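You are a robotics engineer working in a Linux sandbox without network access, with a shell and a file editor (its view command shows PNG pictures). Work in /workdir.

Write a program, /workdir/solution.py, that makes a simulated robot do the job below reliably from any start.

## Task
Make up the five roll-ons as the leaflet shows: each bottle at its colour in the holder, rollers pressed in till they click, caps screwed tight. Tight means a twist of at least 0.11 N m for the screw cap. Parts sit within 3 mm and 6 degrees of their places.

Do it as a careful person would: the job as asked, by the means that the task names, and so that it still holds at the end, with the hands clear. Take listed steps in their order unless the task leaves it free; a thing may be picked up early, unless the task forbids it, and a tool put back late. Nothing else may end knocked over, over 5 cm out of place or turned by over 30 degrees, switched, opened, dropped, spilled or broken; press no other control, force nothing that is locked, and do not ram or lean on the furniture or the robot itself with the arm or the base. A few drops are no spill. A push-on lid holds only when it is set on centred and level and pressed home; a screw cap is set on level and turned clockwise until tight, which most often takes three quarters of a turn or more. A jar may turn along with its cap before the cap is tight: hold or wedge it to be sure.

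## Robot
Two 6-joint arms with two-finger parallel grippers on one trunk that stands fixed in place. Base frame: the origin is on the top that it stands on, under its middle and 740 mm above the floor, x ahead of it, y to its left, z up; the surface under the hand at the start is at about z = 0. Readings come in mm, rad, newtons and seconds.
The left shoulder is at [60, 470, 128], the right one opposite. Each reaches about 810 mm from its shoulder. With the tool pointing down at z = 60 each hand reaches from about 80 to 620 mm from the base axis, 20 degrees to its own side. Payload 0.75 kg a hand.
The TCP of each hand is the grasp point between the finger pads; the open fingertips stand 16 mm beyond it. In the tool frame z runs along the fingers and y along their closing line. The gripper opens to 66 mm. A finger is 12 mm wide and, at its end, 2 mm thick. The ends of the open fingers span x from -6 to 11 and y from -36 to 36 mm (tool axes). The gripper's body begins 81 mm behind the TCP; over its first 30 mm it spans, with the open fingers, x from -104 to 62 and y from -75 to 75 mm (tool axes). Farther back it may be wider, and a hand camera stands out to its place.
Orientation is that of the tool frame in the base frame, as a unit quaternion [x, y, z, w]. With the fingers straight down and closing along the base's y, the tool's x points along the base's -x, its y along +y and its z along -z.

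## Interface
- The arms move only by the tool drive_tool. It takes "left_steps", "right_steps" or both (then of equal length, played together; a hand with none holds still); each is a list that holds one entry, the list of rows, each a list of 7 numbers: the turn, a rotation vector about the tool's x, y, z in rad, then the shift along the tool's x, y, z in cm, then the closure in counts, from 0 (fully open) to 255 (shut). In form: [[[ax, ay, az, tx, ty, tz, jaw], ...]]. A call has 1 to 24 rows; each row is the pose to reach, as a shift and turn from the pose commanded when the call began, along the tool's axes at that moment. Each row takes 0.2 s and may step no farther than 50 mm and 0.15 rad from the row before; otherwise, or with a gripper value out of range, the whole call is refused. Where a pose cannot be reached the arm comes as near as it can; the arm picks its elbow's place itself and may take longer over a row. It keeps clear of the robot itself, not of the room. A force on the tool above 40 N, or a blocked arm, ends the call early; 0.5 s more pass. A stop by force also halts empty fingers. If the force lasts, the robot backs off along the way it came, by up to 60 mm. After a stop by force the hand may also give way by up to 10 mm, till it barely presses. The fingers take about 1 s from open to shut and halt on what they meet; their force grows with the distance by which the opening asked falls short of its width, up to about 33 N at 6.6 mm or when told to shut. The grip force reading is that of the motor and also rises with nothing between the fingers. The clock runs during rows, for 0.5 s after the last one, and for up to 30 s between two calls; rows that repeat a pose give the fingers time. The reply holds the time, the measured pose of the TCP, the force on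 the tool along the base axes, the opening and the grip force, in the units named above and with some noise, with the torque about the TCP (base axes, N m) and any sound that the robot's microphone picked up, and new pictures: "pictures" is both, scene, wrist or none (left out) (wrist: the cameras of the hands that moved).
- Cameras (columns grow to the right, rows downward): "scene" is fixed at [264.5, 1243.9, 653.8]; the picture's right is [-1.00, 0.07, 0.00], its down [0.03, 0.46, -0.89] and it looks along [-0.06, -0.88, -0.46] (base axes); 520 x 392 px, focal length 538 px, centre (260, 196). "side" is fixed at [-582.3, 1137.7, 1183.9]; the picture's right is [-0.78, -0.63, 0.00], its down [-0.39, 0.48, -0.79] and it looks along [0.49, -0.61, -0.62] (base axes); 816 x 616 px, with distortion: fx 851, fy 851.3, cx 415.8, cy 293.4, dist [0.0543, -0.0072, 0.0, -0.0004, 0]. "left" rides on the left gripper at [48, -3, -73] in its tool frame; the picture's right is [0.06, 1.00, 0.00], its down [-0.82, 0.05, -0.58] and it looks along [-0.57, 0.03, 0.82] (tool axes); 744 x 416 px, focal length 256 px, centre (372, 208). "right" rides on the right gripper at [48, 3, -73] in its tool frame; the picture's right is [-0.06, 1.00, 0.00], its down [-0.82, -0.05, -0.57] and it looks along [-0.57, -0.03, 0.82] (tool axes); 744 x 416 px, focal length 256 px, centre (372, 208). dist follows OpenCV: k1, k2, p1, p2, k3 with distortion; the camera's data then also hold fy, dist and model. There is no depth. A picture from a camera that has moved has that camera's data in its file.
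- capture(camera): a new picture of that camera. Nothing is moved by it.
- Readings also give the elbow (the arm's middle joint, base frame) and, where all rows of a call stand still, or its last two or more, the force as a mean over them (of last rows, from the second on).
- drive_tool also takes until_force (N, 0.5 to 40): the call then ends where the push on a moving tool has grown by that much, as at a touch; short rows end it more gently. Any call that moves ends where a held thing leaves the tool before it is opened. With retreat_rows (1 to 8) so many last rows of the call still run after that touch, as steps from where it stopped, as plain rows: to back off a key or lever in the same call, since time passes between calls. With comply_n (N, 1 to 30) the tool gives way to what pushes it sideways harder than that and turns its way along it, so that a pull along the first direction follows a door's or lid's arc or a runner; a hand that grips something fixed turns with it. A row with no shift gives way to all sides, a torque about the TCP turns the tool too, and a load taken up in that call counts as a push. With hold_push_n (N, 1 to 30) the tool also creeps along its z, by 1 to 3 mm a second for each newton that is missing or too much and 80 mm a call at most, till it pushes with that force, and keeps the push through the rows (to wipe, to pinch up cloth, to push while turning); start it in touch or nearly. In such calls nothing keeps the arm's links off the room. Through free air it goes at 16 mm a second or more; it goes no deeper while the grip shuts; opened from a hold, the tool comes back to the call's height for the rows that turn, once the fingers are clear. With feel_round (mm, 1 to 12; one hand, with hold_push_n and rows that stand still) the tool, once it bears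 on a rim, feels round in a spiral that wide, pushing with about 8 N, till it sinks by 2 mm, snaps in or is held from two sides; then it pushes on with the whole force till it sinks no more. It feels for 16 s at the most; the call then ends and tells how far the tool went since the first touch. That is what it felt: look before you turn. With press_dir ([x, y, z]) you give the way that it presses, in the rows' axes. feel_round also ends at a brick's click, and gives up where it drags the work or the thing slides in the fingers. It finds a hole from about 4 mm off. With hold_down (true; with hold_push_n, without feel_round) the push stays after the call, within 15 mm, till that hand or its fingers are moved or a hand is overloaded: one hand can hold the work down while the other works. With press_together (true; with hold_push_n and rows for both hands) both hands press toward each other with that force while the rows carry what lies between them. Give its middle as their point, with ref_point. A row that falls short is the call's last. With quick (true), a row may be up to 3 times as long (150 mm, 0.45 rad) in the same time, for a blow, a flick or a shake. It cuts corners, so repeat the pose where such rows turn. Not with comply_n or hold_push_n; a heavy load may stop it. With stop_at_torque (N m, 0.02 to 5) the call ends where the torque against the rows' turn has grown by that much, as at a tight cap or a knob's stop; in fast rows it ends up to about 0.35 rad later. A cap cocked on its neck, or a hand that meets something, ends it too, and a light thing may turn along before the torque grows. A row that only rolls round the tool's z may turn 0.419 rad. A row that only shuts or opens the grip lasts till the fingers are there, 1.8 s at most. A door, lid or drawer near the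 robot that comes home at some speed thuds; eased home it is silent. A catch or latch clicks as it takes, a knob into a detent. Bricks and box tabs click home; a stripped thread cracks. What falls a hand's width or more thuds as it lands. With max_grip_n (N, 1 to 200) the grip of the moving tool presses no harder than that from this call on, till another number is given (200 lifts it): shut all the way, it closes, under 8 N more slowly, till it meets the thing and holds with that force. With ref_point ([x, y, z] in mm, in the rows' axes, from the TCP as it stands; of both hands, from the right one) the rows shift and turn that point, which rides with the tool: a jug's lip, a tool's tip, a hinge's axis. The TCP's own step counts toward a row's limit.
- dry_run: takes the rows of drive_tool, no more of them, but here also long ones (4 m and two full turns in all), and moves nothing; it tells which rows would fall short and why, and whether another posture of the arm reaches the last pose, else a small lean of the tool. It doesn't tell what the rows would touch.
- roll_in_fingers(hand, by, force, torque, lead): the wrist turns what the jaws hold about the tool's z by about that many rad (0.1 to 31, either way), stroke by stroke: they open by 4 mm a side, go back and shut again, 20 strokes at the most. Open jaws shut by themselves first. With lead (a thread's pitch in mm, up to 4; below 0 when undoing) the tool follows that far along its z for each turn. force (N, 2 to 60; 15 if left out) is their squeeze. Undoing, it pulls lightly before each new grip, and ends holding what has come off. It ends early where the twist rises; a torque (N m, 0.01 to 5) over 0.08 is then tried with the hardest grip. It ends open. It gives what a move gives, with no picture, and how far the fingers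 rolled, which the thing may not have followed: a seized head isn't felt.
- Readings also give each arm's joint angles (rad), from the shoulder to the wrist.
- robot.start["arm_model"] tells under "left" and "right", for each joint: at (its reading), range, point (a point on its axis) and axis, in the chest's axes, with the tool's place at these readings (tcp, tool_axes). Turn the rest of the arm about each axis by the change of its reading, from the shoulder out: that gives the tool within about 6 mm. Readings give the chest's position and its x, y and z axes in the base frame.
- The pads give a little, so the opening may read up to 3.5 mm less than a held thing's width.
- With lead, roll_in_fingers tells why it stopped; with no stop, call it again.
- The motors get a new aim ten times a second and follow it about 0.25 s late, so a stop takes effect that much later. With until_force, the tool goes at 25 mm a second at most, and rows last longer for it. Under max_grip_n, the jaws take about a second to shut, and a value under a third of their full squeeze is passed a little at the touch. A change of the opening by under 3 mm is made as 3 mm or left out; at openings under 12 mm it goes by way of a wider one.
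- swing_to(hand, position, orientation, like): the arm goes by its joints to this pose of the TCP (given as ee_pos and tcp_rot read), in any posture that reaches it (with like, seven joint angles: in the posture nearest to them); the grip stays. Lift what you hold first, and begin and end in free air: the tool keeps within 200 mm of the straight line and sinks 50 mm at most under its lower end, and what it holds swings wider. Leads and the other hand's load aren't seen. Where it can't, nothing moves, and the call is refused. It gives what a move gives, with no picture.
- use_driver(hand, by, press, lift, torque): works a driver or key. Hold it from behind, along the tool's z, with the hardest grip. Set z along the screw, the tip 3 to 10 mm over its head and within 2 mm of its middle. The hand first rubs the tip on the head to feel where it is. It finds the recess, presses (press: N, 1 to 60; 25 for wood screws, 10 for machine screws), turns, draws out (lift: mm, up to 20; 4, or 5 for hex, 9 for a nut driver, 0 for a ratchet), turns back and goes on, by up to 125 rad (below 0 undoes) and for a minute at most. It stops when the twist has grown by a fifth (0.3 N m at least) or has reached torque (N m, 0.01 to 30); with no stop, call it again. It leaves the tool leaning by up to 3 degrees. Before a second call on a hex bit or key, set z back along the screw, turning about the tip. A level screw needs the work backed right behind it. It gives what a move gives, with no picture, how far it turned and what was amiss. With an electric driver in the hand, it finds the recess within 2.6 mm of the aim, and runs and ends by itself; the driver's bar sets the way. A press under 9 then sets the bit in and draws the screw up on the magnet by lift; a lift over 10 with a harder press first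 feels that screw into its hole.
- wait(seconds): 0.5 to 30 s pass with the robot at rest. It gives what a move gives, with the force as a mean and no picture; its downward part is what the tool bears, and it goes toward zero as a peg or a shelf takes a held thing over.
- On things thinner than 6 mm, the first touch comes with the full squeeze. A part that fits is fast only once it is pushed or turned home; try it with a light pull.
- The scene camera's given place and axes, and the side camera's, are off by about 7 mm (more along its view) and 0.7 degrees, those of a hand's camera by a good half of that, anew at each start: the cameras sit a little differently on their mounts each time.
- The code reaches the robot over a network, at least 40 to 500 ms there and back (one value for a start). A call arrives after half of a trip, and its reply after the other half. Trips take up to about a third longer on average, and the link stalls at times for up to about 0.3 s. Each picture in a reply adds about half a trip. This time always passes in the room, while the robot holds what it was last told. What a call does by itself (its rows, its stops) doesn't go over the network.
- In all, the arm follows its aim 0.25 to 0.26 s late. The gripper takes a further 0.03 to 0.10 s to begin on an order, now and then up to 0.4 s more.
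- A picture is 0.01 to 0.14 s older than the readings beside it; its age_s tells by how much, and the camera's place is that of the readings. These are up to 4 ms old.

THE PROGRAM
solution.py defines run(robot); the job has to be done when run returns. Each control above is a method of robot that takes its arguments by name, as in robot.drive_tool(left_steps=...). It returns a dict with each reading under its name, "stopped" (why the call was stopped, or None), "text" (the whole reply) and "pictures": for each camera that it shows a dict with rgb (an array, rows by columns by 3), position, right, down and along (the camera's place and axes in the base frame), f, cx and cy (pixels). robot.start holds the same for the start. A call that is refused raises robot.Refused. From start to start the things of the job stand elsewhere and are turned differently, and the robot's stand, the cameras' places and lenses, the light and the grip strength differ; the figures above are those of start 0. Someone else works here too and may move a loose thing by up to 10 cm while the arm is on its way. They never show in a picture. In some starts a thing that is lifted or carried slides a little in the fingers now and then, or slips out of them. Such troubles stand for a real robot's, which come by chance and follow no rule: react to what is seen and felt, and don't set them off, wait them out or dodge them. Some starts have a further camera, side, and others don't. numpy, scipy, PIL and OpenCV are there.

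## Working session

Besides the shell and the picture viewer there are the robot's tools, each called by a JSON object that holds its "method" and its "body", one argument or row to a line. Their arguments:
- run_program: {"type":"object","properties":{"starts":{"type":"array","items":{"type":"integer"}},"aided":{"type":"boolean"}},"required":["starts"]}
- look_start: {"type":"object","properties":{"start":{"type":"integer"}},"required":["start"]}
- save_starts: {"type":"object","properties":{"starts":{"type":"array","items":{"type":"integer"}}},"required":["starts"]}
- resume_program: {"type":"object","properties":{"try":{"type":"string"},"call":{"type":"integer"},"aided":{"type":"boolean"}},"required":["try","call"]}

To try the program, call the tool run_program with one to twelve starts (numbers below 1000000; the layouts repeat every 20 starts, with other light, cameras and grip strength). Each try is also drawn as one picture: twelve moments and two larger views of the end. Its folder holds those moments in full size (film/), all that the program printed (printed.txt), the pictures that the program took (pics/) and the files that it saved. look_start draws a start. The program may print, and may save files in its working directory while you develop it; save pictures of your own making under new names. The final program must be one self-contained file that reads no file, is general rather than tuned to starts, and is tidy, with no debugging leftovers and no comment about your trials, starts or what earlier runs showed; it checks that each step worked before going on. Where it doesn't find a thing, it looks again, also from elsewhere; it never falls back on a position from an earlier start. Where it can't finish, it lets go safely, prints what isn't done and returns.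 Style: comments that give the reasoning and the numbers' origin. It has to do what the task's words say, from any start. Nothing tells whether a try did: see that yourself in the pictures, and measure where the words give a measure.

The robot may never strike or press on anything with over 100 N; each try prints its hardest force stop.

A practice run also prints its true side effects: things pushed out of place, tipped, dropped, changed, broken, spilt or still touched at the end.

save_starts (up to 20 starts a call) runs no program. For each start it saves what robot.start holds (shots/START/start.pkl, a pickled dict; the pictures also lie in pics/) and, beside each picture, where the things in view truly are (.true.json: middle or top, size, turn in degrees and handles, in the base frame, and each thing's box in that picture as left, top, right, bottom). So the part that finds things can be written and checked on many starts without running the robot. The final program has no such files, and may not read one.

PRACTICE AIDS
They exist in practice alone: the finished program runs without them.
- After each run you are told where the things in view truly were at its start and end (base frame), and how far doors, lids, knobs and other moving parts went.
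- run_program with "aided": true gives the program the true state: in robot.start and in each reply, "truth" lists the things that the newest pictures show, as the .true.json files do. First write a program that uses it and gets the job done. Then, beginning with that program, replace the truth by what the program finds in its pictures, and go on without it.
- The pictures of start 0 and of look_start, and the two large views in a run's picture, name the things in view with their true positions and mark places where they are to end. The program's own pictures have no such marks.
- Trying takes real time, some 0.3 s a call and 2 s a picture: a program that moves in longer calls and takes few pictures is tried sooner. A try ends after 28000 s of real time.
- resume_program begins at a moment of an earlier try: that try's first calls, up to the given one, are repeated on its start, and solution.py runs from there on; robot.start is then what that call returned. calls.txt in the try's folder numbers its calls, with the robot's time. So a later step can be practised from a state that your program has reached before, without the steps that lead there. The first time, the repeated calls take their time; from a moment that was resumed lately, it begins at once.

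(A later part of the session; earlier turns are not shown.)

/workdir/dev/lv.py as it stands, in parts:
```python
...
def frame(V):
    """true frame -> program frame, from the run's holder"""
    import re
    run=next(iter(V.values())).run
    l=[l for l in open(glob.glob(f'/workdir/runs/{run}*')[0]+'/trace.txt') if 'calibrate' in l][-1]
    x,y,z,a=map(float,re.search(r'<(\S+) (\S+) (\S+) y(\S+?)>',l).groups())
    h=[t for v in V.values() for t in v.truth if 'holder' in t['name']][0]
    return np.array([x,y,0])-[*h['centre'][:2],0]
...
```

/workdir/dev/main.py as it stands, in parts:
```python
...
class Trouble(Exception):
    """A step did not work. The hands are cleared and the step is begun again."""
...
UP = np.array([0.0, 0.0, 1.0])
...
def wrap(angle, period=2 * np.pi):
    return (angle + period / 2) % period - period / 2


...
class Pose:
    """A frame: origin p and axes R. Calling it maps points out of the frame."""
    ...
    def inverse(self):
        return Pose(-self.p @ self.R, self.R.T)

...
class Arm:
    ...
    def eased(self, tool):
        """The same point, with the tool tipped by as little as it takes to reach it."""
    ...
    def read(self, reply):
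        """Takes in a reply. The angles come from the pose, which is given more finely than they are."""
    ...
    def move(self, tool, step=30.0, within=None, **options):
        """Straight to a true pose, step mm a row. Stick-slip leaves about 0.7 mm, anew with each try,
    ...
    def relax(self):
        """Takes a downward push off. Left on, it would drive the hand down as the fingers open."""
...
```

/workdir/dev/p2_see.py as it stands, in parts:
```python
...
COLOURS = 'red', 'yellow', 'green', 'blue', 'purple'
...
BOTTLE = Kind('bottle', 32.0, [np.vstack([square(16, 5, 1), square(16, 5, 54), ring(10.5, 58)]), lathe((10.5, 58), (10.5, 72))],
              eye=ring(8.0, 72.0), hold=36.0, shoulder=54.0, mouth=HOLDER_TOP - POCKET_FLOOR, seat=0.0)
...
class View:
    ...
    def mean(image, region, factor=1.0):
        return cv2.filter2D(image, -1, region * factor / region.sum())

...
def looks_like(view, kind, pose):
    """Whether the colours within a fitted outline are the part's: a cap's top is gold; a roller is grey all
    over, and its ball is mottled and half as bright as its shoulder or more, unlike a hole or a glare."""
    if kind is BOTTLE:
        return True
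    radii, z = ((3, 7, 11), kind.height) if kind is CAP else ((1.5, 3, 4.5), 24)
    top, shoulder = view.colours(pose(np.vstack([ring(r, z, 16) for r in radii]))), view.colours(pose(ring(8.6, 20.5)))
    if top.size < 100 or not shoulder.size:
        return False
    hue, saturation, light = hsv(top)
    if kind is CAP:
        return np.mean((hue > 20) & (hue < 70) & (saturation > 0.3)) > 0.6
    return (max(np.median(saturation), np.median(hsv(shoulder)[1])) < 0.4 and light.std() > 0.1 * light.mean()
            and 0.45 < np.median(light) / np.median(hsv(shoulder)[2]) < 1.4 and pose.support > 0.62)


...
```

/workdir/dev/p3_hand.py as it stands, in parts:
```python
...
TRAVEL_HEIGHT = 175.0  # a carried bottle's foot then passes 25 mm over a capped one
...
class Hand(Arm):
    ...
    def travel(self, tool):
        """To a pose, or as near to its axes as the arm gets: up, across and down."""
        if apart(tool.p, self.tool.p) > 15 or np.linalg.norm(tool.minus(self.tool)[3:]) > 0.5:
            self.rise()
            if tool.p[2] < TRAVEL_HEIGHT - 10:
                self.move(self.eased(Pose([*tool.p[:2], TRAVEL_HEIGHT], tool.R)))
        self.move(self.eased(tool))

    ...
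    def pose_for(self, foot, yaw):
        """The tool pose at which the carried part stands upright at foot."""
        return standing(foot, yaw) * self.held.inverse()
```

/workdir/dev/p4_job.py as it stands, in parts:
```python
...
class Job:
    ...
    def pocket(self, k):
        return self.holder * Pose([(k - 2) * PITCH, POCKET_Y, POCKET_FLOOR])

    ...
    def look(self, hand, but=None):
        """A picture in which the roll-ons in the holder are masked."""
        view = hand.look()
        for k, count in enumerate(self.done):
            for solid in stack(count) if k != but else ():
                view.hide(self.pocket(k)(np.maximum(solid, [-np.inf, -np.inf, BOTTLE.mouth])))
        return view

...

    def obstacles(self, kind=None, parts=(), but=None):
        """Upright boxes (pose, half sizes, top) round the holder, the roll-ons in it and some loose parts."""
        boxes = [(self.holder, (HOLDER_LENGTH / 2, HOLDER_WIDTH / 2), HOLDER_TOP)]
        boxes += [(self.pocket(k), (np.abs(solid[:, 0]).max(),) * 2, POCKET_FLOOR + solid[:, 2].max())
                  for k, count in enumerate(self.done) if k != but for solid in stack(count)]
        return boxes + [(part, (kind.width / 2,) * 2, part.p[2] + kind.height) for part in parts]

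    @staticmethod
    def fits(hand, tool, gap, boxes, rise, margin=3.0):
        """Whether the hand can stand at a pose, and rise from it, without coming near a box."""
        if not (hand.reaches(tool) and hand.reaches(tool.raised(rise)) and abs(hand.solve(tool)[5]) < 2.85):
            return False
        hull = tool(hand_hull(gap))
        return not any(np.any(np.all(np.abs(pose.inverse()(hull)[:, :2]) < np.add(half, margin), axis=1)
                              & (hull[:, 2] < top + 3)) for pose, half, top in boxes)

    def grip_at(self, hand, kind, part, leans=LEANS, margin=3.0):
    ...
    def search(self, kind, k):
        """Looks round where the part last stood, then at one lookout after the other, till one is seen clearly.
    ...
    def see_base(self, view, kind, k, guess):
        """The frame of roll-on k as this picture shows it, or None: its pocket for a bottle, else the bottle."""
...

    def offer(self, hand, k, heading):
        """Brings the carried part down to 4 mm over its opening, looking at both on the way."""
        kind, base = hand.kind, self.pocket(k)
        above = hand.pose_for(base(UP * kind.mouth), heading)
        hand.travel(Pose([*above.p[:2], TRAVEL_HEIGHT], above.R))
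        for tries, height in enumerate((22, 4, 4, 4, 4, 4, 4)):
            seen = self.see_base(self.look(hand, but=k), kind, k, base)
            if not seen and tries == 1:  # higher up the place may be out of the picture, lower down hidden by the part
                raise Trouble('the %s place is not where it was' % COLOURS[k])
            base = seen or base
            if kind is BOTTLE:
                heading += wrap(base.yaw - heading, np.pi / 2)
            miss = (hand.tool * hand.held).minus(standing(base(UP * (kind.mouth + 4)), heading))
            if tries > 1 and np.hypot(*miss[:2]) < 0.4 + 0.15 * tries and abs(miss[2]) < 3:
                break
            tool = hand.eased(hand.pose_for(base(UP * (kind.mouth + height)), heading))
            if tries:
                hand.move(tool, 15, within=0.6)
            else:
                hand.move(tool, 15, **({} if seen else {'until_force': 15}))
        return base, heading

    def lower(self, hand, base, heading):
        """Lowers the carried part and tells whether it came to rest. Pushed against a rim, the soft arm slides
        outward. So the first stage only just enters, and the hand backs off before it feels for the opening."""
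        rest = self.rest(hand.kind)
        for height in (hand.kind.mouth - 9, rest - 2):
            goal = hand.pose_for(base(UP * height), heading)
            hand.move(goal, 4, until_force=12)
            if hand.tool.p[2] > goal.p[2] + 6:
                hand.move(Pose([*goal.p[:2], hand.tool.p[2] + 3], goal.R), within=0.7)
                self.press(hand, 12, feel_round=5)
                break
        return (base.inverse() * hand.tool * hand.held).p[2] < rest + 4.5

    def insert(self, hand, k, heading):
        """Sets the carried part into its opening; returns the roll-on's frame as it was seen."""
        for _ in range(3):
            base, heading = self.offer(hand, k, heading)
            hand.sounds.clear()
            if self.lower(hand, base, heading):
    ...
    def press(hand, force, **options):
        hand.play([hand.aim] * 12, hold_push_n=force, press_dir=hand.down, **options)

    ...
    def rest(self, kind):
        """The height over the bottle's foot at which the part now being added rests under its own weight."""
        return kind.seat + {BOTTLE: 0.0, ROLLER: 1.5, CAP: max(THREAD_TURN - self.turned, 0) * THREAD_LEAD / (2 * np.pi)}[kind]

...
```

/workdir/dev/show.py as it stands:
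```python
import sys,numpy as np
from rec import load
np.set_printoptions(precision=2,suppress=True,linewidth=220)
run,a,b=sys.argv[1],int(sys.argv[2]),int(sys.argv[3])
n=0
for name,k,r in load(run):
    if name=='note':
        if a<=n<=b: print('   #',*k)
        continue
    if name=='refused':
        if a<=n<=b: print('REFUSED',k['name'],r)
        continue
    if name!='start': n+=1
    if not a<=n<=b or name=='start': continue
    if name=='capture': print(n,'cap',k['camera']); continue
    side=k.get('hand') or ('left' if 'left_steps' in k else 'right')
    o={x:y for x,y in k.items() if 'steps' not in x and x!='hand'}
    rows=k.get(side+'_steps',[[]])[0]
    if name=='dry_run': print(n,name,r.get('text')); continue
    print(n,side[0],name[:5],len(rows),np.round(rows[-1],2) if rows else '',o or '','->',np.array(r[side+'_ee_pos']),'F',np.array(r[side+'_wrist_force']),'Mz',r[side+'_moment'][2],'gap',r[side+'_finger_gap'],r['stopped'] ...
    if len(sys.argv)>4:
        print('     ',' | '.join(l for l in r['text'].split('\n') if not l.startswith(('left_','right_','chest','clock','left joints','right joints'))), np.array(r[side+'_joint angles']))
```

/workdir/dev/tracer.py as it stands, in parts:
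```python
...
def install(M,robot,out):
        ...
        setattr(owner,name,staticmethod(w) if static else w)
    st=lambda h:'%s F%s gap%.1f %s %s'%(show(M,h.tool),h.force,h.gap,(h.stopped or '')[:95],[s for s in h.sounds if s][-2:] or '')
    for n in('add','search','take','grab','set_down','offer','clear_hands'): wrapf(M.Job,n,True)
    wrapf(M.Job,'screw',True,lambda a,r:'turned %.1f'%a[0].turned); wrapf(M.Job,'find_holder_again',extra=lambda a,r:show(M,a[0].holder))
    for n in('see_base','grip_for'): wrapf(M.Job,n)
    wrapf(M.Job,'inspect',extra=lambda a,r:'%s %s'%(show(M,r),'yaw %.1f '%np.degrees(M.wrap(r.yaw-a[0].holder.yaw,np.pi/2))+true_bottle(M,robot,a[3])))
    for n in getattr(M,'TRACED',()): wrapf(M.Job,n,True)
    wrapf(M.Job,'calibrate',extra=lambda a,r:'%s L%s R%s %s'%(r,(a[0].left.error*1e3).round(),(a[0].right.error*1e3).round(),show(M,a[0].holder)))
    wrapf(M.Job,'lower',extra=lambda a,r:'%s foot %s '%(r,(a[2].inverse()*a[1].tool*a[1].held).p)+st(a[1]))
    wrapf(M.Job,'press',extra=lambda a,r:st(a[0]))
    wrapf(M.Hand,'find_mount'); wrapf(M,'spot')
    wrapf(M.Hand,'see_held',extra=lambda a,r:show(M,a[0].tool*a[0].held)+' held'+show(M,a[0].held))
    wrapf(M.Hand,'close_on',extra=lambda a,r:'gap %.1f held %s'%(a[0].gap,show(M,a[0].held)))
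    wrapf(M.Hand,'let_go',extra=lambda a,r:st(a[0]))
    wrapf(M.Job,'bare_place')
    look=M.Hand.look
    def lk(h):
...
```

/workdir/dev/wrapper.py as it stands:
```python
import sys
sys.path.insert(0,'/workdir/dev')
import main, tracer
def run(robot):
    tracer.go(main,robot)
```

View /workdir/v1.jpg

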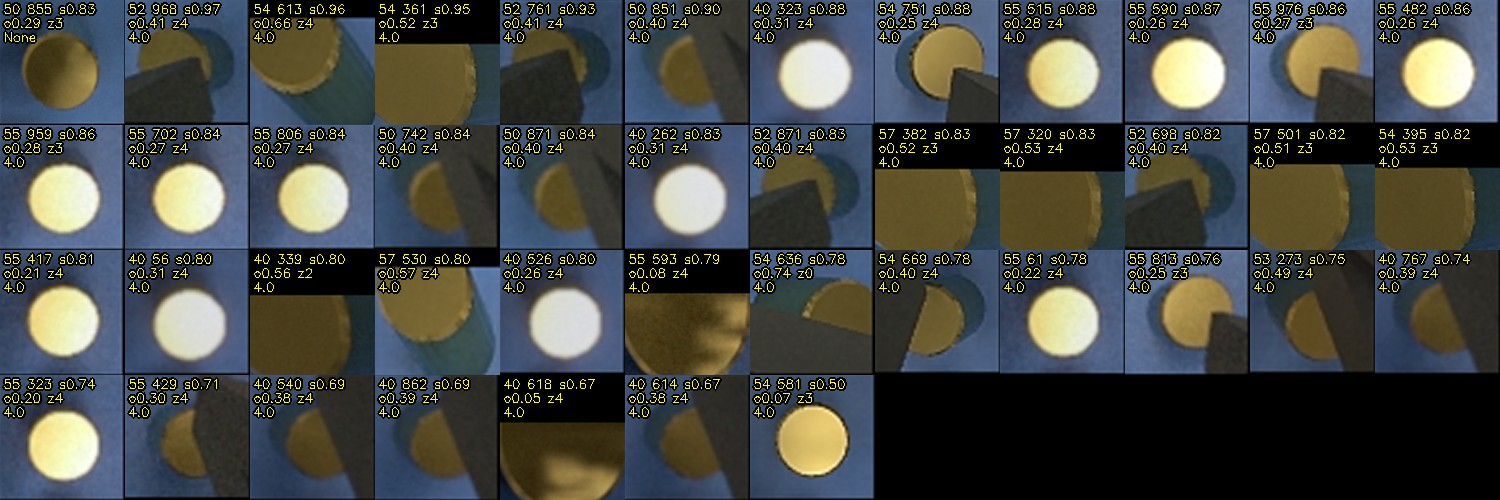

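```bash
cd /workdir/dev; cat > y8.py <<'E'
import glob,re,sys,collections,numpy as np
for d in sorted(sum([glob.glob(f'/workdir/runs/{r}*') for r in sys.argv[1:]],[])):
    L=open(d+'/trace.txt').read().split('\n'); g=None; ev=[]; N=collections.Counter(); i=0
    for l in L:
        m=re.search(r'(\d+) +close_on\(.,(\w+),.* s\d.*held <(\S+) (\S+) (\S+)',l)
        if m: kind,g,n=m[2],float(m[5]),m[1]; N[kind]+=1; i+=1
        m=re.search(r'see_held.*held<(\S+) (\S+) (\S+) .*s(\S+) n',l)
        if m and g and abs(float(m[3])-g)>4: ev.append('#%d %s@%s %+.0f'%(i,kind,n,float(m[3])-g)); g=None
        if 'slipped' in l and g: ev.append('#%d %s@%s OUT'%(i,kind,n)); g=None
    print(d.split('/')[-1],sum(N.values()),ev)
E
python y8.py 026 027; python show.py 027_start53 37 41 v | grep -v '^   #' | grep -v '^       \[' | cut -c1-330;  python show.py 027_start53 59 60 v | cut -c1-330
```

```text
026_start21 26 ['#22 cap@798 +6']
026_start22 10 []
026_start23 22 ['#1 bottle@38 +20', '#4 bottle@191 +21', '#14 roller@510 +4']
026_start24 14 ['#9 roller@275 +10', '#10 roller@324 +5', '#12 roller@388 +5', '#14 roller@477 +4']
026_start25 25 ['#3 bottle@114 +6', '#17 cap@563 +16', '#24 cap@885 +11']
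026_start28 27 []
027_start40 25 ['#3 bottle@150 +5']
027_start46 20 []
027_start47 22 ['#3 bottle@128 +27', '#4 bottle@175 +14']
027_start49 8 []
027_start50 22 []
027_start51 8 []
027_start52 23 ['#2 bottle@101 +4']
027_start53 8 ['#1 bottle@39 OUT', '#2 bottle@59 OUT', '#5 bottle@139 +7', '#6 bottle@186 +6', '#7 bottle@221 +6']
027_start54 24 ['#2 bottle@75 +6', '#5 bottle@221 +5']
027_start55 21 []
027_start56 25 ['#4 bottle@198 +6']
027_start57 22 []
37 l drive 1 [-0.01 -0.   -0.01 -0.01  0.13  0.2  77.  ]  -> [351.3 376.9  49.9] F [0.7 0.1 2.8] Mz 0.02 gap 46.1  
38 cap left
39 l drive 2 [  0.   0.   0.   0.   0.   0. 255.]  -> [350.5 377.6  49. ] F [-0.4  1.   2.6] Mz -0.03 gap 30.9  
40 l drive 5 [  0.02  -0.01  -0.02  -0.63   0.08 -13.24 255.  ]  -> [349.1 379.8 153. ] F [ 0.5  0.  -1.6] Mz -0.1 gap 0.0 stopped in row 5 (left hand): the held thing left the tool; the commanded pose is now the measured one 
      stopped in row 5 (left hand): the held thing left the tool; the commanded pose is now the measured one [ 0.33 -0.14  0.    1.98 -0.05  1.32  1.48]
41 l drive 1 [ -0.    -0.    -0.    -0.1    0.05  -2.14 255.  ]  -> [347.2 380.7 167. ] F [ 0.5 -0.4 -3. ] Mz 0.01 gap 0.0  
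59 l drive 2 [  0.   0.   0.   0.   0.   0. 255.]  -> [354.2 376.6  49.1] F [0.8 0.  0.9] Mz 0.05 gap 31.2  
       [ 0.33  0.03  0.    2.18 -0.05  0.94  1.46]
60 l drive 5 [  0.    -0.01  -0.02  -0.6    0.07 -12.61 255.  ]  -> [352.9 376.  158.3] F [ 0.4 -0.5 -2.3] Mz 0.02 gap 0.0 stopped in row 5 (left hand): the held thing left the tool; the commanded pose is now the measured one 
      stopped in row 5 (left hand): the held thing left the tool; the commanded pose is now the measured one [ 0.34 -0.14  0.    1.96 -0.04  1.32  1.46]
```

```bash
cd /workdir/dev; python - <<'E'
s=open('p2_see.py').read()
s=s.replace("return np.mean((hue > 20) & (hue < 70) & (saturation > 0.3)) > 0.6","return np.mean((hue > 20) & (hue < 70) & (saturation > 0.3) | (light > 0.85)) > 0.6")
s=s.replace('''a cap's top is gold; a roller is grey all
    over, and its ball is mottled and half as bright as its shoulder or more, unlike a hole or a glare."""''','''a cap's top is gold, or mirrors the lamp;
    a roller is grey all over, and its ball is mottled and not much darker than its shoulder, unlike a hole."""''')
open('p2_see.py','w').write(s)
s=open('p4_job.py').read()
a=s.index('    def offer('); b=s.index('    @staticmethod\n    def press')
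s=s[:a]+'''    def offer(self, hand, k, heading):
        """Brings the carried part down to 10 mm over its opening, looking at both on the way. Higher up the
        place may be out of the picture, lower down hidden by the part."""
        kind, base, found = hand.kind, self.pocket(k), False
        above = hand.pose_for(base(UP * kind.mouth), heading)
        hand.travel(Pose([*above.p[:2], TRAVEL_HEIGHT], above.R))
        for height in (28, 16, 10):
            seen = self.see_base(self.look(hand, but=k), kind, k, base)
            base, found = seen or base, found or bool(seen)
            if not found and height < 28:
                raise Trouble('the %s place is not where it was' % COLOURS[k])
            if kind is BOTTLE:
                heading += wrap(base.yaw - heading, np.pi / 2)
            tool = hand.eased(hand.pose_for(base(UP * (kind.mouth + height)), heading))
            hand.move(tool, 15, **({} if found else {'until_force': 15}))
        return base, heading

    def lower(self, hand, base, heading):
        """Lowers the carried part till it rests or stops sinking. The openings leave 1.3 mm all round, and the
        joints stray least while they keep their direction, so it goes in short steps that are each aimed
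        anew. Four steps without headway make a push of about 10 N."""
        heights = [hand.height_over(base)]
        while heights[-1] > self.rest(hand.kind) + 0.5 and (len(heights) < 5 or heights[-5] - heights[-1] > 3):
            hand.move(hand.eased(hand.pose_for(base(UP * (heights[-1] - 2.5)), heading)))
            heights.append(hand.height_over(base))

    def insert(self, hand, k, heading):
        """Sets the carried part into its opening; returns the roll-on's frame as it was seen. Feeling for the
        opening comes last, since it can tip the part in the fingers."""
        kind = hand.kind
        for tries in range(4):
            base, heading = self.offer(hand, k, heading)
            if tries and hand.held.support < 0.45:
                raise Trouble('the %s has tipped in the fingers' % kind.name)
            hand.sounds.clear()
            self.lower(hand, base, heading)
            if tries == 3 and hand.height_over(base) > self.rest(kind) + 4.5:
                hand.move(hand.eased(hand.pose_for(base(UP * (hand.height_over(base) + 3)), heading)), within=0.7)
                self.press(hand, 12, feel_round=5)
            if hand.height_over(base) < self.rest(kind) + 4.5:  # a cap may ride on the neck's rim till it is turned
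                return base
            hand.relax()
        raise Trouble('the %s does not go in' % kind.name)

'''+s[b:]
open('p4_job.py','w').write(s)
s=open('p3_hand.py').read()
s+='''
    def height_over(self, base):
        """The height of the carried part's foot in a frame."""
        return (base.inverse() * self.tool * self.held).p[2]
'''
open('p3_hand.py','w').write(s)
s=open('tracer.py').read()
s=s.replace("""'%s foot %s '%(r,(a[2]""","""'%s foot %s '%(a[1].height_over(a[2])<a[0].rest(a[1].kind)+4.5,(a[2]""")
open('tracer.py','w').write(s)
E
python build.py; cat build.py; cp wrapper.py ../solution.py
```

```text
"""joins the parts into dev/main.py"""
import os
d=os.path.dirname(os.path.abspath(__file__))
parts=[''.join(l for l in open(f'{d}/{n}.py') if '# DEV' not in l).strip('\n') for n in('p1_arm','p2_see','p3_hand','p4_job')]
open(d+'/main.py','w').write('\n\n\n'.join(parts)+'\n')
```

{"method": "run_program", "body": {
  "starts": [49,52,53,58,59,61,62,63,64,65,68,71],
  "aided": true
}}

```text
start 49: the program ran to its end; ended at 1584 s after 1005 calls; force stops 0; side effects: none; picture: runs/031_start49/film.png
truly, at the start (base frame, mm): capping holder middle [296.0, 54.0, 16.0], turned -5.0 degrees; red scent bottle middle [344.0, 275.0, 40.0], turned -80.0 degrees; yellow scent bottle middle [333.0, 338.0, 40.0], turned -80.0 degrees; green scent bottle middle [286.0, 232.0, 40.0], turned -80.0 degrees; blue scent bottle middle [355.0, 212.0, 40.0], turned -80.0 degrees; purple scent bottle middle [276.0, 296.0, 40.0], turned -80.0 degrees; ball roller middle [335.0, -206.0, 24.0], turned -104.0 degrees; screw cap middle [395.0, -221.0, 21.0], turned -104.0 degrees; ball roller middle [323.0, -253.0, 24.0], turned -104.0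 degrees; screw cap middle [383.0, -268.0, 21.0], turned -104.0 degrees; ball roller middle [311.0, -299.0, 24.0], turned -104.0 degrees; screw cap middle [371.0, -314.0, 21.0], turned -104.0 degrees; ball roller middle [300.0, -346.0, 24.0], turned -104.0 degrees; screw cap middle [360.0, -361.0, 21.0], turned -104.0 degrees; ball roller middle [288.0, -392.0, 24.0], turned -104.0 degrees; screw cap middle [348.0, -407.0, 21.0], turned -104.0 degrees
truly, at the end (base frame, mm): capping holder middle [296.0, 54.0, 16.0], turned -5.0 degrees; red scent bottle middle [181.0, 71.0, 44.0], turned -96.0 degrees; yellow scent bottle middle [239.0, 66.0, 44.0], turned -93.0 degrees; green scent bottle middle [296.0, 61.0, 44.0], turned -92.0 degrees; blue scent bottle middle [354.0, 56.0, 44.0], turned -94.0 degrees; purple scent bottle middle [411.0, 50.0, 44.0], turned -95.0 degrees; ball roller middle [411.0, 50.0, 84.0], turned -108.0 degrees; screw cap middle [411.0, 50.0, 85.0], turned -108.0 degrees; ball roller middle [354.0, 56.0, 84.0], turned -107.0 degrees; screw cap middle [296.0, 61.0, 85.0], turned -107.0 degrees; ball roller middle [239.0, 66.0, 84.0], turned -106.0 degrees; screw cap middle [239.0, 66.0, 85.0], turned -107.0 degrees; ball roller middle [181.0, 71.0, 84.0], turned -109.0 degrees; screw cap middle [354.0, 56.0, 85.0], turned -110.0 degrees; ball roller middle [296.0, 61.0, 84.0], turned -106.0 degrees; screw cap middle [181.0, 71.0, 85.0], turned -113.0 degrees
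All five roll-ons are made up.

start 52: the program ran to its end; ended at 1660 s after 1002 calls; force stops 0; side effects: none; picture: runs/031_start52/film.png
truly, at the start (base frame, mm): capping holder middle [304.0, 41.0, 16.0], turned 18.0 degrees; red scent bottle middle [347.0, 378.0, 40.0], turned -57.0 degrees; yellow scent bottle middle [312.0, 432.0, 40.0], turned -57.0 degrees; green scent bottle middle [311.0, 316.0, 40.0], turned -57.0 degrees; blue scent bottle middle [383.0, 325.0, 40.0], turned -57.0 degrees; purple scent bottle middle [276.0, 370.0, 40.0], turned -57.0 degrees; ball roller middle [346.0, -154.0, 24.0], turned -100.0 degrees; screw cap middle [407.0, -164.0, 21.0], turned -100.0 degrees; ball roller middle [338.0, -201.0, 24.0], turned -100.0 degrees; screw cap middle [399.0, -211.0, 21.0], turned -100.0 degrees; ball roller middle [330.0, -248.0, 24.0], turned -100.0 degrees; screw cap middle [391.0, -259.0, 21.0], turned -100.0 degrees; ball roller middle [322.0, -296.0, 24.0], turned -100.0 degrees; screw cap middle [383.0, -306.0, 21.0], turned -100.0 degrees; ball roller middle [314.0, -343.0, 24.0], turned -100.0 degrees; screw cap middle [375.0, -353.0, 21.0], turned -100.0 degrees
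truly, at the end (base frame, mm): capping holder middle [304.0, 41.0, 16.0], turned 18.0 degrees; red scent bottle middle [193.0, 12.0, 44.0], turned 107.0 degrees; yellow scent bottle middle [247.0, 29.0, 44.0], turned 110.0 degrees; green scent bottle middle [303.0, 47.0, 44.0], turned 110.0 degrees; blue scent bottle middle [358.0, 65.0, 44.0], turned -70.0 degrees; purple scent bottle middle [413.0, 84.0, 44.0], turned -72.0 degrees; ball roller middle [413.0, 84.0, 84.0], turned -81.0 degrees; screw cap middle [413.0, 84.0, 85.0], turned -82.0 degrees; ball roller middle [358.0, 65.0, 84.0], turned -80.0 degrees; screw cap middle [303.0, 47.0, 85.0], turned 102.0 degrees; ball roller middle [247.0, 29.0, 84.0], turned -81.0 degrees; screw cap middle [193.0, 12.0, 85.0], turned 98.0 degrees; ball roller middle [193.0, 12.0, 84.0], turned 96.0 degrees; screw cap middle [247.0, 29.0, 85.0], turned -79.0 degrees; ball roller middle [303.0, 47.0, 84.0], turned 102.0 degrees; screw cap middle [358.0, 65.0, 85.0], turned -79.0 degrees
All five roll-ons are made up.

start 53: the program ran to its end; ended at 1739 s after 989 calls; force stops 0; side effects: none; picture: runs/031_start53/film.png
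truly, at the start (base frame, mm): capping holder middle [272.0, 44.0, 16.0], turned 36.0 degrees; red scent bottle middle [349.0, 376.0, 40.0], turned -116.0 degrees; yellow scent bottle middle [377.0, 434.0, 40.0], turned -116.0 degrees; green scent bottle middle [277.0, 375.0, 40.0], turned -116.0 degrees; blue scent bottle middle [321.0, 319.0, 40.0], turned -116.0 degrees; purple scent bottle middle [305.0, 433.0, 40.0], turned -116.0 degrees; ball roller middle [284.0, -141.0, 24.0], turned -89.0 degrees; screw cap middle [346.0, -141.0, 21.0], turned -89.0 degrees; ball roller middle [285.0, -189.0, 24.0], turned -89.0 degrees; screw cap middle [347.0, -189.0, 21.0], turned -89.0 degrees; ball roller middle [285.0, -237.0, 24.0], turned -89.0 degrees; screw cap middle [347.0, -237.0, 21.0], turned -89.0 degrees; ball roller middle [286.0, -285.0, 24.0], turned -89.0 degrees; screw cap middle [348.0, -285.0, 21.0], turned -89.0 degrees; ball roller middle [287.0, -333.0, 24.0], turned -89.0 degrees; screw cap middle [349.0, -333.0, 21.0], turned -89.0 degrees
truly, at the end (base frame, mm): capping holder middle [272.0, 44.0, 16.0], turned 36.0 degrees; red scent bottle middle [174.0, -20.0, 44.0], turned -56.0 degrees; yellow scent bottle middle [221.0, 15.0, 44.0], turned -55.0 degrees; green scent bottle middle [269.0, 48.0, 44.0], turned 129.0 degrees; blue scent bottle middle [315.0, 83.0, 44.0], turned 125.0 degrees; purple scent bottle middle [362.0, 118.0, 44.0], turned 127.0 degrees; ball roller middle [362.0, 118.0, 84.0], turned 119.0 degrees; screw cap middle [221.0, 15.0, 85.0], turned -55.0 degrees; ball roller middle [315.0, 83.0, 84.0], turned 123.0 degrees; screw cap middle [315.0, 83.0, 85.0], turned 125.0 degrees; ball roller middle [269.0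, 48.0, 84.0], turned -70.0 degrees; screw cap middle [269.0, 48.0, 85.0], turned -52.0 degrees; ball roller middle [221.0, 15.0, 84.0], turned -56.0 degrees; screw cap middle [174.0, -20.0, 85.0], turned 6.0 degrees; ball roller middle [174.0, -20.0, 84.0], turned -62.0 degrees; screw cap middle [362.0, 118.0, 85.0], turned 127.0 degrees
All five roll-ons are made up.

start 58: the program ran to its end; ended at 914 s after 615 calls; force stops 0; side effects: none; picture: runs/031_start58/film.png
truly, at the start (base frame, mm): capping holder middle [226.0, 118.0, 16.0], turned 121.0 degrees; red scent bottle middle [343.0, 404.0, 40.0], turned -94.0 degrees; yellow scent bottle middle [347.0, 468.0, 40.0], turned -94.0 degrees; green scent bottle middle [277.0, 376.0, 40.0], turned -94.0 degrees; blue scent bottle middle [338.0, 340.0, 40.0], turned -94.0 degrees; purple scent bottle middle [281.0, 440.0, 40.0], turned -94.0 degrees; ball roller middle [291.0, -104.0, 24.0], turned -103.0 degrees; screw cap middle [352.0, -117.0, 21.0], turned -103.0 degrees; ball roller middle [281.0, -150.0, 24.0], turned -103.0 degrees; screw cap middle [341.0, -164.0, 21.0], turned -103.0 degrees; ball roller middle [270.0, -197.0, 24.0], turned -103.0 degrees; screw cap middle [331.0, -211.0, 21.0], turned -103.0 degrees; ball roller middle [260.0, -244.0, 24.0], turned -103.0 degrees; screw cap middle [320.0, -258.0, 21.0], turned -103.0 degrees; ball roller middle [249.0, -291.0, 24.0], turned -103.0 degrees; screw cap middle [310.0, -304.0, 21.0], turned -103.0 degrees
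truly, at the end (base frame, mm): capping holder middle [226.0, 118.0, 16.0], turned 121.0 degrees; red scent bottle middle [280.0, 15.0, 44.0], turned 30.0 degrees; yellow scent bottle middle [251.0, 66.0, 44.0], turned 33.0 degrees; green scent bottle middle [221.0, 116.0, 44.0], turned 32.0 degrees; blue scent bottle middle [191.0, 166.0, 44.0], turned 33.0 degrees; purple scent bottle middle [160.0, 215.0, 44.0], turned 29.0 degrees; ball roller middle [160.0, 215.0, 84.0], turned 20.0 degrees; screw cap middle [347.0, -121.0, 21.0], turned -102.0 degrees; ball roller middle [191.0, 166.0, 84.0], turned 20.0 degrees; screw cap middle [337.0, -168.0, 21.0], turned -102.0 degrees; ball roller middle [221.0, 116.0, 84.0], turned 19.0 degrees; screw cap middle [327.0, -215.0, 21.0], turned -102.0 degrees; ball roller middle [251.0, 66.0, 84.0], turned 18.0 degrees; screw cap middle [317.0, -262.0, 21.0], turned -102.0 degrees; ball roller middle [280.0, 15.0, 84.0], turned 19.0 degrees; screw cap middle [280.0, 15.0, 85.0], turned 19.0 degrees
red cap: the cap slipped in the fingers
red cap: there is no room to turn the cap
red cap: there is no room to turn the cap
red cap: there is no room to turn the cap
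red cap: there is no room to turn the cap
red cap: there is no room to turn the cap
Not done: red cap, yellow cap, green cap, blue cap, purple cap.

start 59: the program ran to its end; ended at 1659 s after 1035 calls; force stops 0; side effects: none; picture: runs/031_start59/film.png
truly, at the start (base frame, mm): capping holder middle [248.0, 110.0, 16.0], turned -85.0 degrees; red scent bottle middle [325.0, 432.0, 40.0], turned -64.0 degrees; yellow scent bottle middle [298.0, 490.0, 40.0], turned -64.0 degrees; green scent bottle middle [281.0, 376.0, 40.0], turned -64.0 degrees; blue scent bottle middle [353.0, 375.0, 40.0], turned -64.0 degrees; purple scent bottle middle [254.0, 434.0, 40.0], turned -64.0 degrees; ball roller middle [263.0, -119.0, 24.0], turned -93.0 degrees; screw cap middle [325.0, -122.0, 21.0], turned -93.0 degrees; ball roller middle [261.0, -167.0, 24.0], turned -93.0 degrees; screw cap middle [323.0, -170.0, 21.0], turned -93.0 degrees; ball roller middle [258.0, -215.0, 24.0], turned -93.0 degrees; screw cap middle [320.0, -218.0, 21.0], turned -93.0 degrees; ball roller middle [255.0, -263.0, 24.0], turned -93.0 degrees; screw cap middle [317.0, -266.0, 21.0], turned -93.0 degrees; ball roller middle [253.0, -311.0, 24.0], turned -93.0 degrees; screw cap middle [315.0, -314.0, 21.0], turned -93.0 degrees
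truly, at the end (base frame, mm): capping holder middle [248.0, 110.0, 16.0], turned -85.0 degrees; red scent bottle middle [244.0, 226.0, 44.0], turned -173.0 degrees; yellow scent bottle middle [248.0, 169.0, 44.0], turned -176.0 degrees; green scent bottle middle [254.0, 110.0, 44.0], turned -173.0 degrees; blue scent bottle middle [259.0, 53.0, 44.0], turned -173.0 degrees; purple scent bottle middle [264.0, -6.0, 44.0], turned -173.0 degrees; ball roller middle [264.0, -6.0, 84.0], turned -177.0 degrees; screw cap middle [259.0, 53.0, 85.0], turned -175.0 degrees; ball roller middle [254.0, 110.0, 84.0], turned -175.0 degrees; screw cap middle [244.0, 226.0, 85.0], turned -175.0 degrees; ball roller middle [259.0, 53.0, 84.0], turned -175.0 degrees; screw cap middle [264.0, -6.0, 85.0], turned -176.0 degrees; ball roller middle [248.0, 169.0, 84.0], turned -180.0 degrees; screw cap middle [254.0, 110.0, 85.0], turned -176.0 degrees; ball roller middle [244.0, 226.0, 84.0], turned -179.0 degrees; screw cap middle [248.0, 169.0, 85.0], turned 138.0 degrees
blue cap: a move was refused: row 1 steps farther than a row can; nothing moved
All five roll-ons are made up.

start 61: the program ran to its end; ended at 1849 s after 1101 calls; force stops 0; side effects: none; picture: runs/031_start61/film.png
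truly, at the start (base frame, mm): capping holder middle [246.0, 142.0, 16.0], turned -166.0 degrees; red scent bottle middle [333.0, 411.0, 40.0], turned -76.0 degrees; yellow scent bottle middle [317.0, 473.0, 40.0], turned -76.0 degrees; green scent bottle middle [278.0, 365.0, 40.0], turned -76.0 degrees; blue scent bottle middle [348.0, 349.0, 40.0], turned -76.0 degrees; purple scent bottle middle [263.0, 427.0, 40.0], turned -76.0 degrees; ball roller middle [250.0, -119.0, 24.0], turned -79.0 degrees; screw cap middle [311.0, -107.0, 21.0], turned -79.0 degrees; ball roller middle [259.0, -166.0, 24.0], turned -79.0 degrees; screw cap middle [320.0, -154.0, 21.0], turned -79.0 degrees; ball roller middle [268.0, -213.0, 24.0], turned -79.0 degrees; screw cap middle [329.0, -201.0, 21.0], turned -79.0 degrees; ball roller middle [277.0, -260.0, 24.0], turned -79.0 degrees; screw cap middle [338.0, -248.0, 21.0], turned -79.0 degrees; ball roller middle [286.0, -307.0, 24.0], turned -79.0 degrees; screw cap middle [347.0, -295.0, 21.0], turned -79.0 degrees
truly, at the end (base frame, mm): capping holder middle [246.0, 142.0, 16.0], turned -166.0 degrees; red scent bottle middle [360.0, 165.0, 44.0], turned 102.0 degrees; yellow scent bottle middle [303.0, 151.0, 44.0], turned 106.0 degrees; green scent bottle middle [247.0, 137.0, 44.0], turned 106.0 degrees; blue scent bottle middle [191.0, 123.0, 44.0], turned 105.0 degrees; purple scent bottle middle [134.0, 109.0, 44.0], turned 12.0 degrees; ball roller middle [134.0, 109.0, 84.0], turned 51.0 degrees; screw cap middle [191.0, 123.0, 85.0], turned 116.0 degrees; ball roller middle [191.0, 123.0, 84.0], turned 115.0 degrees; screw cap middle [134.0, 109.0, 85.0], turned 69.0 degrees; ball roller middle [247.0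, 137.0, 84.0], turned 119.0 degrees; screw cap middle [303.0, 151.0, 85.0], turned 120.0 degrees; ball roller middle [303.0, 151.0, 84.0], turned 118.0 degrees; screw cap middle [360.0, 165.0, 85.0], turned 115.0 degrees; ball roller middle [360.0, 165.0, 84.0], turned 114.0 degrees; screw cap middle [247.0, 137.0, 85.0], turned 121.0 degrees
All five roll-ons are made up.

start 62: the program ran to its end; ended at 1876 s after 1043 calls; force stops 0; side effects: none; picture: runs/031_start62/film.png
truly, at the start (base frame, mm): capping holder middle [286.0, 110.0, 16.0], turned 94.0 degrees; red scent bottle middle [402.0, 409.0, 40.0], turned -102.0 degrees; yellow scent bottle middle [415.0, 471.0, 40.0], turned -102.0 degrees; green scent bottle middle [332.0, 391.0, 40.0], turned -102.0 degrees; blue scent bottle middle [388.0, 346.0, 40.0], turned -102.0 degrees; purple scent bottle middle [346.0, 454.0, 40.0], turned -102.0 degrees; ball roller middle [293.0, -112.0, 24.0], turned -97.0 degrees; screw cap middle [354.0, -119.0, 21.0], turned -97.0 degrees; ball roller middle [287.0, -160.0, 24.0], turned -97.0 degrees; screw cap middle [349.0, -167.0, 21.0], turned -97.0 degrees; ball roller middle [282.0, -207.0, 24.0], turned -97.0 degrees; screw cap middle [343.0, -214.0, 21.0], turned -97.0 degrees; ball roller middle [276.0, -255.0, 24.0], turned -97.0 degrees; screw cap middle [338.0, -262.0, 21.0], turned -97.0 degrees; ball roller middle [271.0, -303.0, 24.0], turned -97.0 degrees; screw cap middle [332.0, -310.0, 21.0], turned -97.0 degrees
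truly, at the end (base frame, mm): capping holder middle [286.0, 110.0, 16.0], turned 94.0 degrees; red scent bottle middle [289.0, -7.0, 44.0], turned 3.0 degrees; yellow scent bottle middle [284.0, 52.0, 44.0], turned 6.0 degrees; green scent bottle middle [279.0, 110.0, 44.0], turned 5.0 degrees; blue scent bottle middle [276.0, 167.0, 44.0], turned 6.0 degrees; purple scent bottle middle [271.0, 225.0, 44.0], turned 5.0 degrees; ball roller middle [271.0, 225.0, 84.0], turned -3.0 degrees; screw cap middle [289.0, -7.0, 85.0], turned -3.0 degrees; ball roller middle [279.0, 110.0, 84.0], turned -2.0 degrees; screw cap middle [284.0, 52.0, 85.0], turned 123.0 degrees; ball roller middle [276.0, 167.0, 84.0], turned -1.0 degrees; screw cap middle [271.0, 225.0, 85.0], turned 133.0 degrees; ball roller middle [284.0, 52.0, 84.0], turned -5.0 degrees; screw cap middle [276.0, 167.0, 85.0], turned 137.0 degrees; ball roller middle [289.0, -7.0, 84.0], turned -5.0 degrees; screw cap middle [279.0, 110.0, 85.0], turned 104.0 degrees
red cap: the cap slipped in the fingers
red cap: the cap stalls before it is down
red cap: the cap stalls before it is down
All five roll-ons are made up.

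start 63: the program ran to its end; ended at 1451 s after 904 calls; force stops 0; side effects: none; picture: runs/031_start63/film.png
truly, at the start (base frame, mm): capping holder middle [319.0, -4.0, 16.0], turned -74.0 degrees; red scent bottle middle [356.0, 313.0, 40.0], turned -84.0 degrees; yellow scent bottle middle [349.0, 377.0, 40.0], turned -84.0 degrees; green scent bottle middle [296.0, 275.0, 40.0], turned -84.0 degrees; blue scent bottle middle [362.0, 250.0, 40.0], turned -84.0 degrees; purple scent bottle middle [289.0, 338.0, 40.0], turned -84.0 degrees; ball roller middle [337.0, -217.0, 24.0], turned -93.0 degrees; screw cap middle [399.0, -220.0, 21.0], turned -93.0 degrees; ball roller middle [335.0, -265.0, 24.0], turned -93.0 degrees; screw cap middle [397.0, -268.0, 21.0], turned -93.0 degrees; ball roller middle [332.0, -312.0, 24.0], turned -93.0 degrees; screw cap middle [394.0, -316.0, 21.0], turned -93.0 degrees; ball roller middle [330.0, -360.0, 24.0], turned -93.0 degrees; screw cap middle [391.0, -364.0, 21.0], turned -93.0 degrees; ball roller middle [327.0, -408.0, 24.0], turned -93.0 degrees; screw cap middle [389.0, -412.0, 21.0], turned -93.0 degrees
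truly, at the end (base frame, mm): capping holder middle [319.0, -4.0, 16.0], turned -74.0 degrees; red scent bottle middle [293.0, 110.0, 44.0], turned -162.0 degrees; yellow scent bottle middle [309.0, 54.0, 44.0], turned -164.0 degrees; green scent bottle middle [324.0, -2.0, 44.0], turned -165.0 degrees; blue scent bottle middle [340.0, -59.0, 44.0], turned -167.0 degrees; purple scent bottle middle [356.0, -114.0, 44.0], turned -165.0 degrees; ball roller middle [324.0, -2.0, 84.0], turned -169.0 degrees; screw cap middle [309.0, 54.0, 85.0], turned -180.0 degrees; ball roller middle [340.0, -59.0, 84.0], turned -170.0 degrees; screw cap middle [293.0, 110.0, 85.0], turned -165.0 degrees; ball roller middle [356.0, -114.0, 84.0], turned -169.0 degrees; screw cap middle [356.0, -114.0, 85.0], turned -168.0 degrees; ball roller middle [309.0, 54.0, 84.0], turned -167.0 degrees; screw cap middle [324.0, -2.0, 85.0], turned -168.0 degrees; ball roller middle [293.0, 110.0, 84.0], turned -166.0 degrees; screw cap middle [340.0, -59.0, 85.0], turned -170.0 degrees
All five roll-ons are made up.

start 64: the program ran to its end; ended at 1475 s after 954 calls; force stops 0; side effects: none; picture: runs/031_start64/film.png
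truly, at the start (base frame, mm): capping holder middle [296.0, 77.0, 16.0], turned -165.0 degrees; red scent bottle middle [342.0, 328.0, 40.0], turned -124.0 degrees; yellow scent bottle middle [378.0, 381.0, 40.0], turned -124.0 degrees; green scent bottle middle [271.0, 337.0, 40.0], turned -124.0 degrees; blue scent bottle middle [307.0, 274.0, 40.0], turned -124.0 degrees; purple scent bottle middle [307.0, 390.0, 40.0], turned -124.0 degrees; ball roller middle [329.0, -210.0, 24.0], turned -102.0 degrees; screw cap middle [389.0, -223.0, 21.0], turned -102.0 degrees; ball roller middle [319.0, -257.0, 24.0], turned -102.0 degrees; screw cap middle [379.0, -270.0, 21.0], turned -102.0 degrees; ball roller middle [309.0, -304.0, 24.0], turned -102.0 degrees; screw cap middle [369.0, -317.0, 21.0], turned -102.0 degrees; ball roller middle [299.0, -351.0, 24.0], turned -102.0 degrees; screw cap middle [359.0, -364.0, 21.0], turned -102.0 degrees; ball roller middle [289.0, -398.0, 24.0], turned -102.0 degrees; screw cap middle [349.0, -411.0, 21.0], turned -102.0 degrees
truly, at the end (base frame, mm): capping holder middle [296.0, 77.0, 16.0], turned -165.0 degrees; red scent bottle middle [409.0, 101.0, 44.0], turned 104.0 degrees; yellow scent bottle middle [353.0, 86.0, 44.0], turned 105.0 degrees; green scent bottle middle [297.0, 72.0, 44.0], turned 107.0 degrees; blue scent bottle middle [241.0, 56.0, 44.0], turned 105.0 degrees; purple scent bottle middle [185.0, 42.0, 44.0], turned 108.0 degrees; ball roller middle [185.0, 42.0, 84.0], turned 98.0 degrees; screw cap middle [185.0, 42.0, 85.0], turned -83.0 degrees; ball roller middle [353.0, 86.0, 84.0], turned 93.0 degrees; screw cap middle [241.0, 56.0, 85.0], turned -88.0 degrees; ball roller middle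 [241.0, 56.0, 84.0], turned 93.0 degrees; screw cap middle [297.0, 72.0, 85.0], turned -84.0 degrees; ball roller middle [297.0, 72.0, 84.0], turned 97.0 degrees; screw cap middle [353.0, 86.0, 85.0], turned 92.0 degrees; ball roller middle [409.0, 101.0, 84.0], turned 92.0 degrees; screw cap middle [409.0, 101.0, 85.0], turned 88.0 degrees
All five roll-ons are made up.

start 65: the program ran to its end; ended at 1577 s after 1051 calls; force stops 0; side effects: none; picture: runs/031_start65/film.png
truly, at the start (base frame, mm): capping holder middle [230.0, 105.0, 16.0], turned -130.0 degrees; red scent bottle middle [302.0, 392.0, 40.0], turned -99.0 degrees; yellow scent bottle middle [313.0, 455.0, 40.0], turned -99.0 degrees; green scent bottle middle [234.0, 371.0, 40.0], turned -99.0 degrees; blue scent bottle middle [292.0, 329.0, 40.0], turned -99.0 degrees; purple scent bottle middle [244.0, 434.0, 40.0], turned -99.0 degrees; ball roller middle [234.0, -96.0, 24.0], turned -88.0 degrees; screw cap middle [296.0, -94.0, 21.0], turned -88.0 degrees; ball roller middle [236.0, -144.0, 24.0], turned -88.0 degrees; screw cap middle [298.0, -142.0, 21.0], turned -88.0 degrees; ball roller middle [237.0, -192.0, 24.0], turned -88.0 degrees; screw cap middle [299.0, -190.0, 21.0], turned -88.0 degrees; ball roller middle [239.0, -240.0, 24.0], turned -88.0 degrees; screw cap middle [301.0, -238.0, 21.0], turned -88.0 degrees; ball roller middle [240.0, -288.0, 24.0], turned -88.0 degrees; screw cap middle [302.0, -286.0, 21.0], turned -88.0 degrees
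truly, at the end (base frame, mm): capping holder middle [230.0, 105.0, 16.0], turned -130.0 degrees; red scent bottle middle [309.0, 190.0, 44.0], turned 142.0 degrees; yellow scent bottle middle [272.0, 146.0, 44.0], turned 142.0 degrees; green scent bottle middle [234.0, 102.0, 44.0], turned 141.0 degrees; blue scent bottle middle [197.0, 58.0, 44.0], turned 141.0 degrees; purple scent bottle middle [159.0, 13.0, 44.0], turned -42.0 degrees; ball roller middle [197.0, 58.0, 84.0], turned 140.0 degrees; screw cap middle [309.0, 190.0, 85.0], turned 144.0 degrees; ball roller middle [159.0, 13.0, 84.0], turned -26.0 degrees; screw cap middle [272.0, 146.0, 85.0], turned 145.0 degrees; ball roller middle [234.0, 102.0, 84.0], turned 140.0 degrees; screw cap middle [197.0, 58.0, 85.0], turned 143.0 degrees; ball roller middle [272.0, 146.0, 84.0], turned 144.0 degrees; screw cap middle [159.0, 13.0, 85.0], turned 22.0 degrees; ball roller middle [309.0, 190.0, 84.0], turned 145.0 degrees; screw cap middle [234.0, 102.0, 85.0], turned 141.0 degrees
All five roll-ons are made up.

start 68: the program ran to its end; ended at 1867 s after 1113 calls; force stops 0; side effects: none; picture: runs/031_start68/film.png
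truly, at the start (base frame, mm): capping holder middle [202.0, 67.0, 16.0], turned 48.0 degrees; red scent bottle middle [305.0, 347.0, 40.0], turned -96.0 degrees; yellow scent bottle middle [311.0, 410.0, 40.0], turned -96.0 degrees; green scent bottle middle [238.0, 321.0, 40.0], turned -96.0 degrees; blue scent bottle middle [298.0, 283.0, 40.0], turned -96.0 degrees; purple scent bottle middle [244.0, 385.0, 40.0], turned -96.0 degrees; ball roller middle [219.0, -137.0, 24.0], turned -93.0 degrees; screw cap middle [281.0, -140.0, 21.0], turned -93.0 degrees; ball roller middle [217.0, -185.0, 24.0], turned -93.0 degrees; screw cap middle [279.0, -188.0, 21.0], turned -93.0 degrees; ball roller middle [214.0, -232.0, 24.0], turned -93.0 degrees; screw cap middle [276.0, -236.0, 21.0], turned -93.0 degrees; ball roller middle [212.0, -280.0, 24.0], turned -93.0 degrees; screw cap middle [274.0, -284.0, 21.0], turned -93.0 degrees; ball roller middle [209.0, -328.0, 24.0], turned -93.0 degrees; screw cap middle [271.0, -332.0, 21.0], turned -93.0 degrees
truly, at the end (base frame, mm): capping holder middle [202.0, 66.0, 16.0], turned 48.0 degrees; red scent bottle middle [121.0, -16.0, 44.0], turned -44.0 degrees; yellow scent bottle middle [159.0, 27.0, 44.0], turned 49.0 degrees; green scent bottle middle [198.0, 71.0, 44.0], turned -41.0 degrees; blue scent bottle middle [236.0, 113.0, 44.0], turned -42.0 degrees; purple scent bottle middle [274.0, 157.0, 44.0], turned 138.0 degrees; ball roller middle [274.0, 157.0, 84.0], turned 136.0 degrees; screw cap middle [159.0, 27.0, 85.0], turned 43.0 degrees; ball roller middle [159.0, 27.0, 84.0], turned -28.0 degrees; screw cap middle [274.0, 157.0, 85.0], turned 117.0 degrees; ball roller middle [198.0, 71.0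, 84.0], turned -45.0 degrees; screw cap middle [198.0, 71.0, 85.0], turned 124.0 degrees; ball roller middle [121.0, -16.0, 84.0], turned -34.0 degrees; screw cap middle [121.0, -16.0, 85.0], turned 0.0 degrees; ball roller middle [236.0, 113.0, 84.0], turned -48.0 degrees; screw cap middle [236.0, 113.0, 85.0], turned 136.0 degrees
All five roll-ons are made up.

start 71: the program ran to its end; ended at 1571 s after 1033 calls; force stops 0; side effects: none; picture: runs/031_start71/film.png
truly, at the start (base frame, mm): capping holder middle [255.0, 68.0, 16.0], turned 142.0 degrees; red scent bottle middle [345.0, 389.0, 40.0], turned -77.0 degrees; yellow scent bottle middle [330.0, 451.0, 40.0], turned -77.0 degrees; green scent bottle middle [290.0, 343.0, 40.0], turned -77.0 degrees; blue scent bottle middle [360.0, 326.0, 40.0], turned -77.0 degrees; purple scent bottle middle [275.0, 405.0, 40.0], turned -77.0 degrees; ball roller middle [330.0, -174.0, 24.0], turned -85.0 degrees; screw cap middle [392.0, -168.0, 21.0], turned -85.0 degrees; ball roller middle [335.0, -221.0, 24.0], turned -85.0 degrees; screw cap middle [396.0, -216.0, 21.0], turned -85.0 degrees; ball roller middle [339.0, -269.0, 24.0], turned -85.0 degrees; screw cap middle [401.0, -263.0, 21.0], turned -85.0 degrees; ball roller middle [344.0, -317.0, 24.0], turned -85.0 degrees; screw cap middle [405.0, -311.0, 21.0], turned -85.0 degrees; ball roller middle [348.0, -365.0, 24.0], turned -85.0 degrees; screw cap middle [410.0, -359.0, 21.0], turned -85.0 degrees
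truly, at the end (base frame, mm): capping holder middle [255.0, 68.0, 16.0], turned 142.0 degrees; red scent bottle middle [343.0, -8.0, 44.0], turned 54.0 degrees; yellow scent bottle middle [297.0, 27.0, 44.0], turned 51.0 degrees; green scent bottle middle [251.0, 64.0, 44.0], turned 54.0 degrees; blue scent bottle middle [205.0, 99.0, 44.0], turned 55.0 degrees; purple scent bottle middle [159.0, 134.0, 44.0], turned 51.0 degrees; ball roller middle [159.0, 134.0, 84.0], turned 58.0 degrees; screw cap middle [251.0, 64.0, 85.0], turned -62.0 degrees; ball roller middle [205.0, 99.0, 84.0], turned 59.0 degrees; screw cap middle [297.0, 27.0, 85.0], turned -124.0 degrees; ball roller middle [297.0, 27.0, 84.0], turned -121.0 degrees; screw cap middle [343.0, -8.0, 85.0], turned -123.0 degrees; ball roller middle [251.0, 64.0, 84.0], turned 62.0 degrees; screw cap middle [205.0, 99.0, 85.0], turned 60.0 degrees; ball roller middle [343.0, -8.0, 84.0], turned -119.0 degrees; screw cap middle [159.0, 134.0, 85.0], turned 58.0 degrees
green cap: the cap is no longer there
purple cap: the cap slipped in the fingers
All five roll-ons are made up.
```

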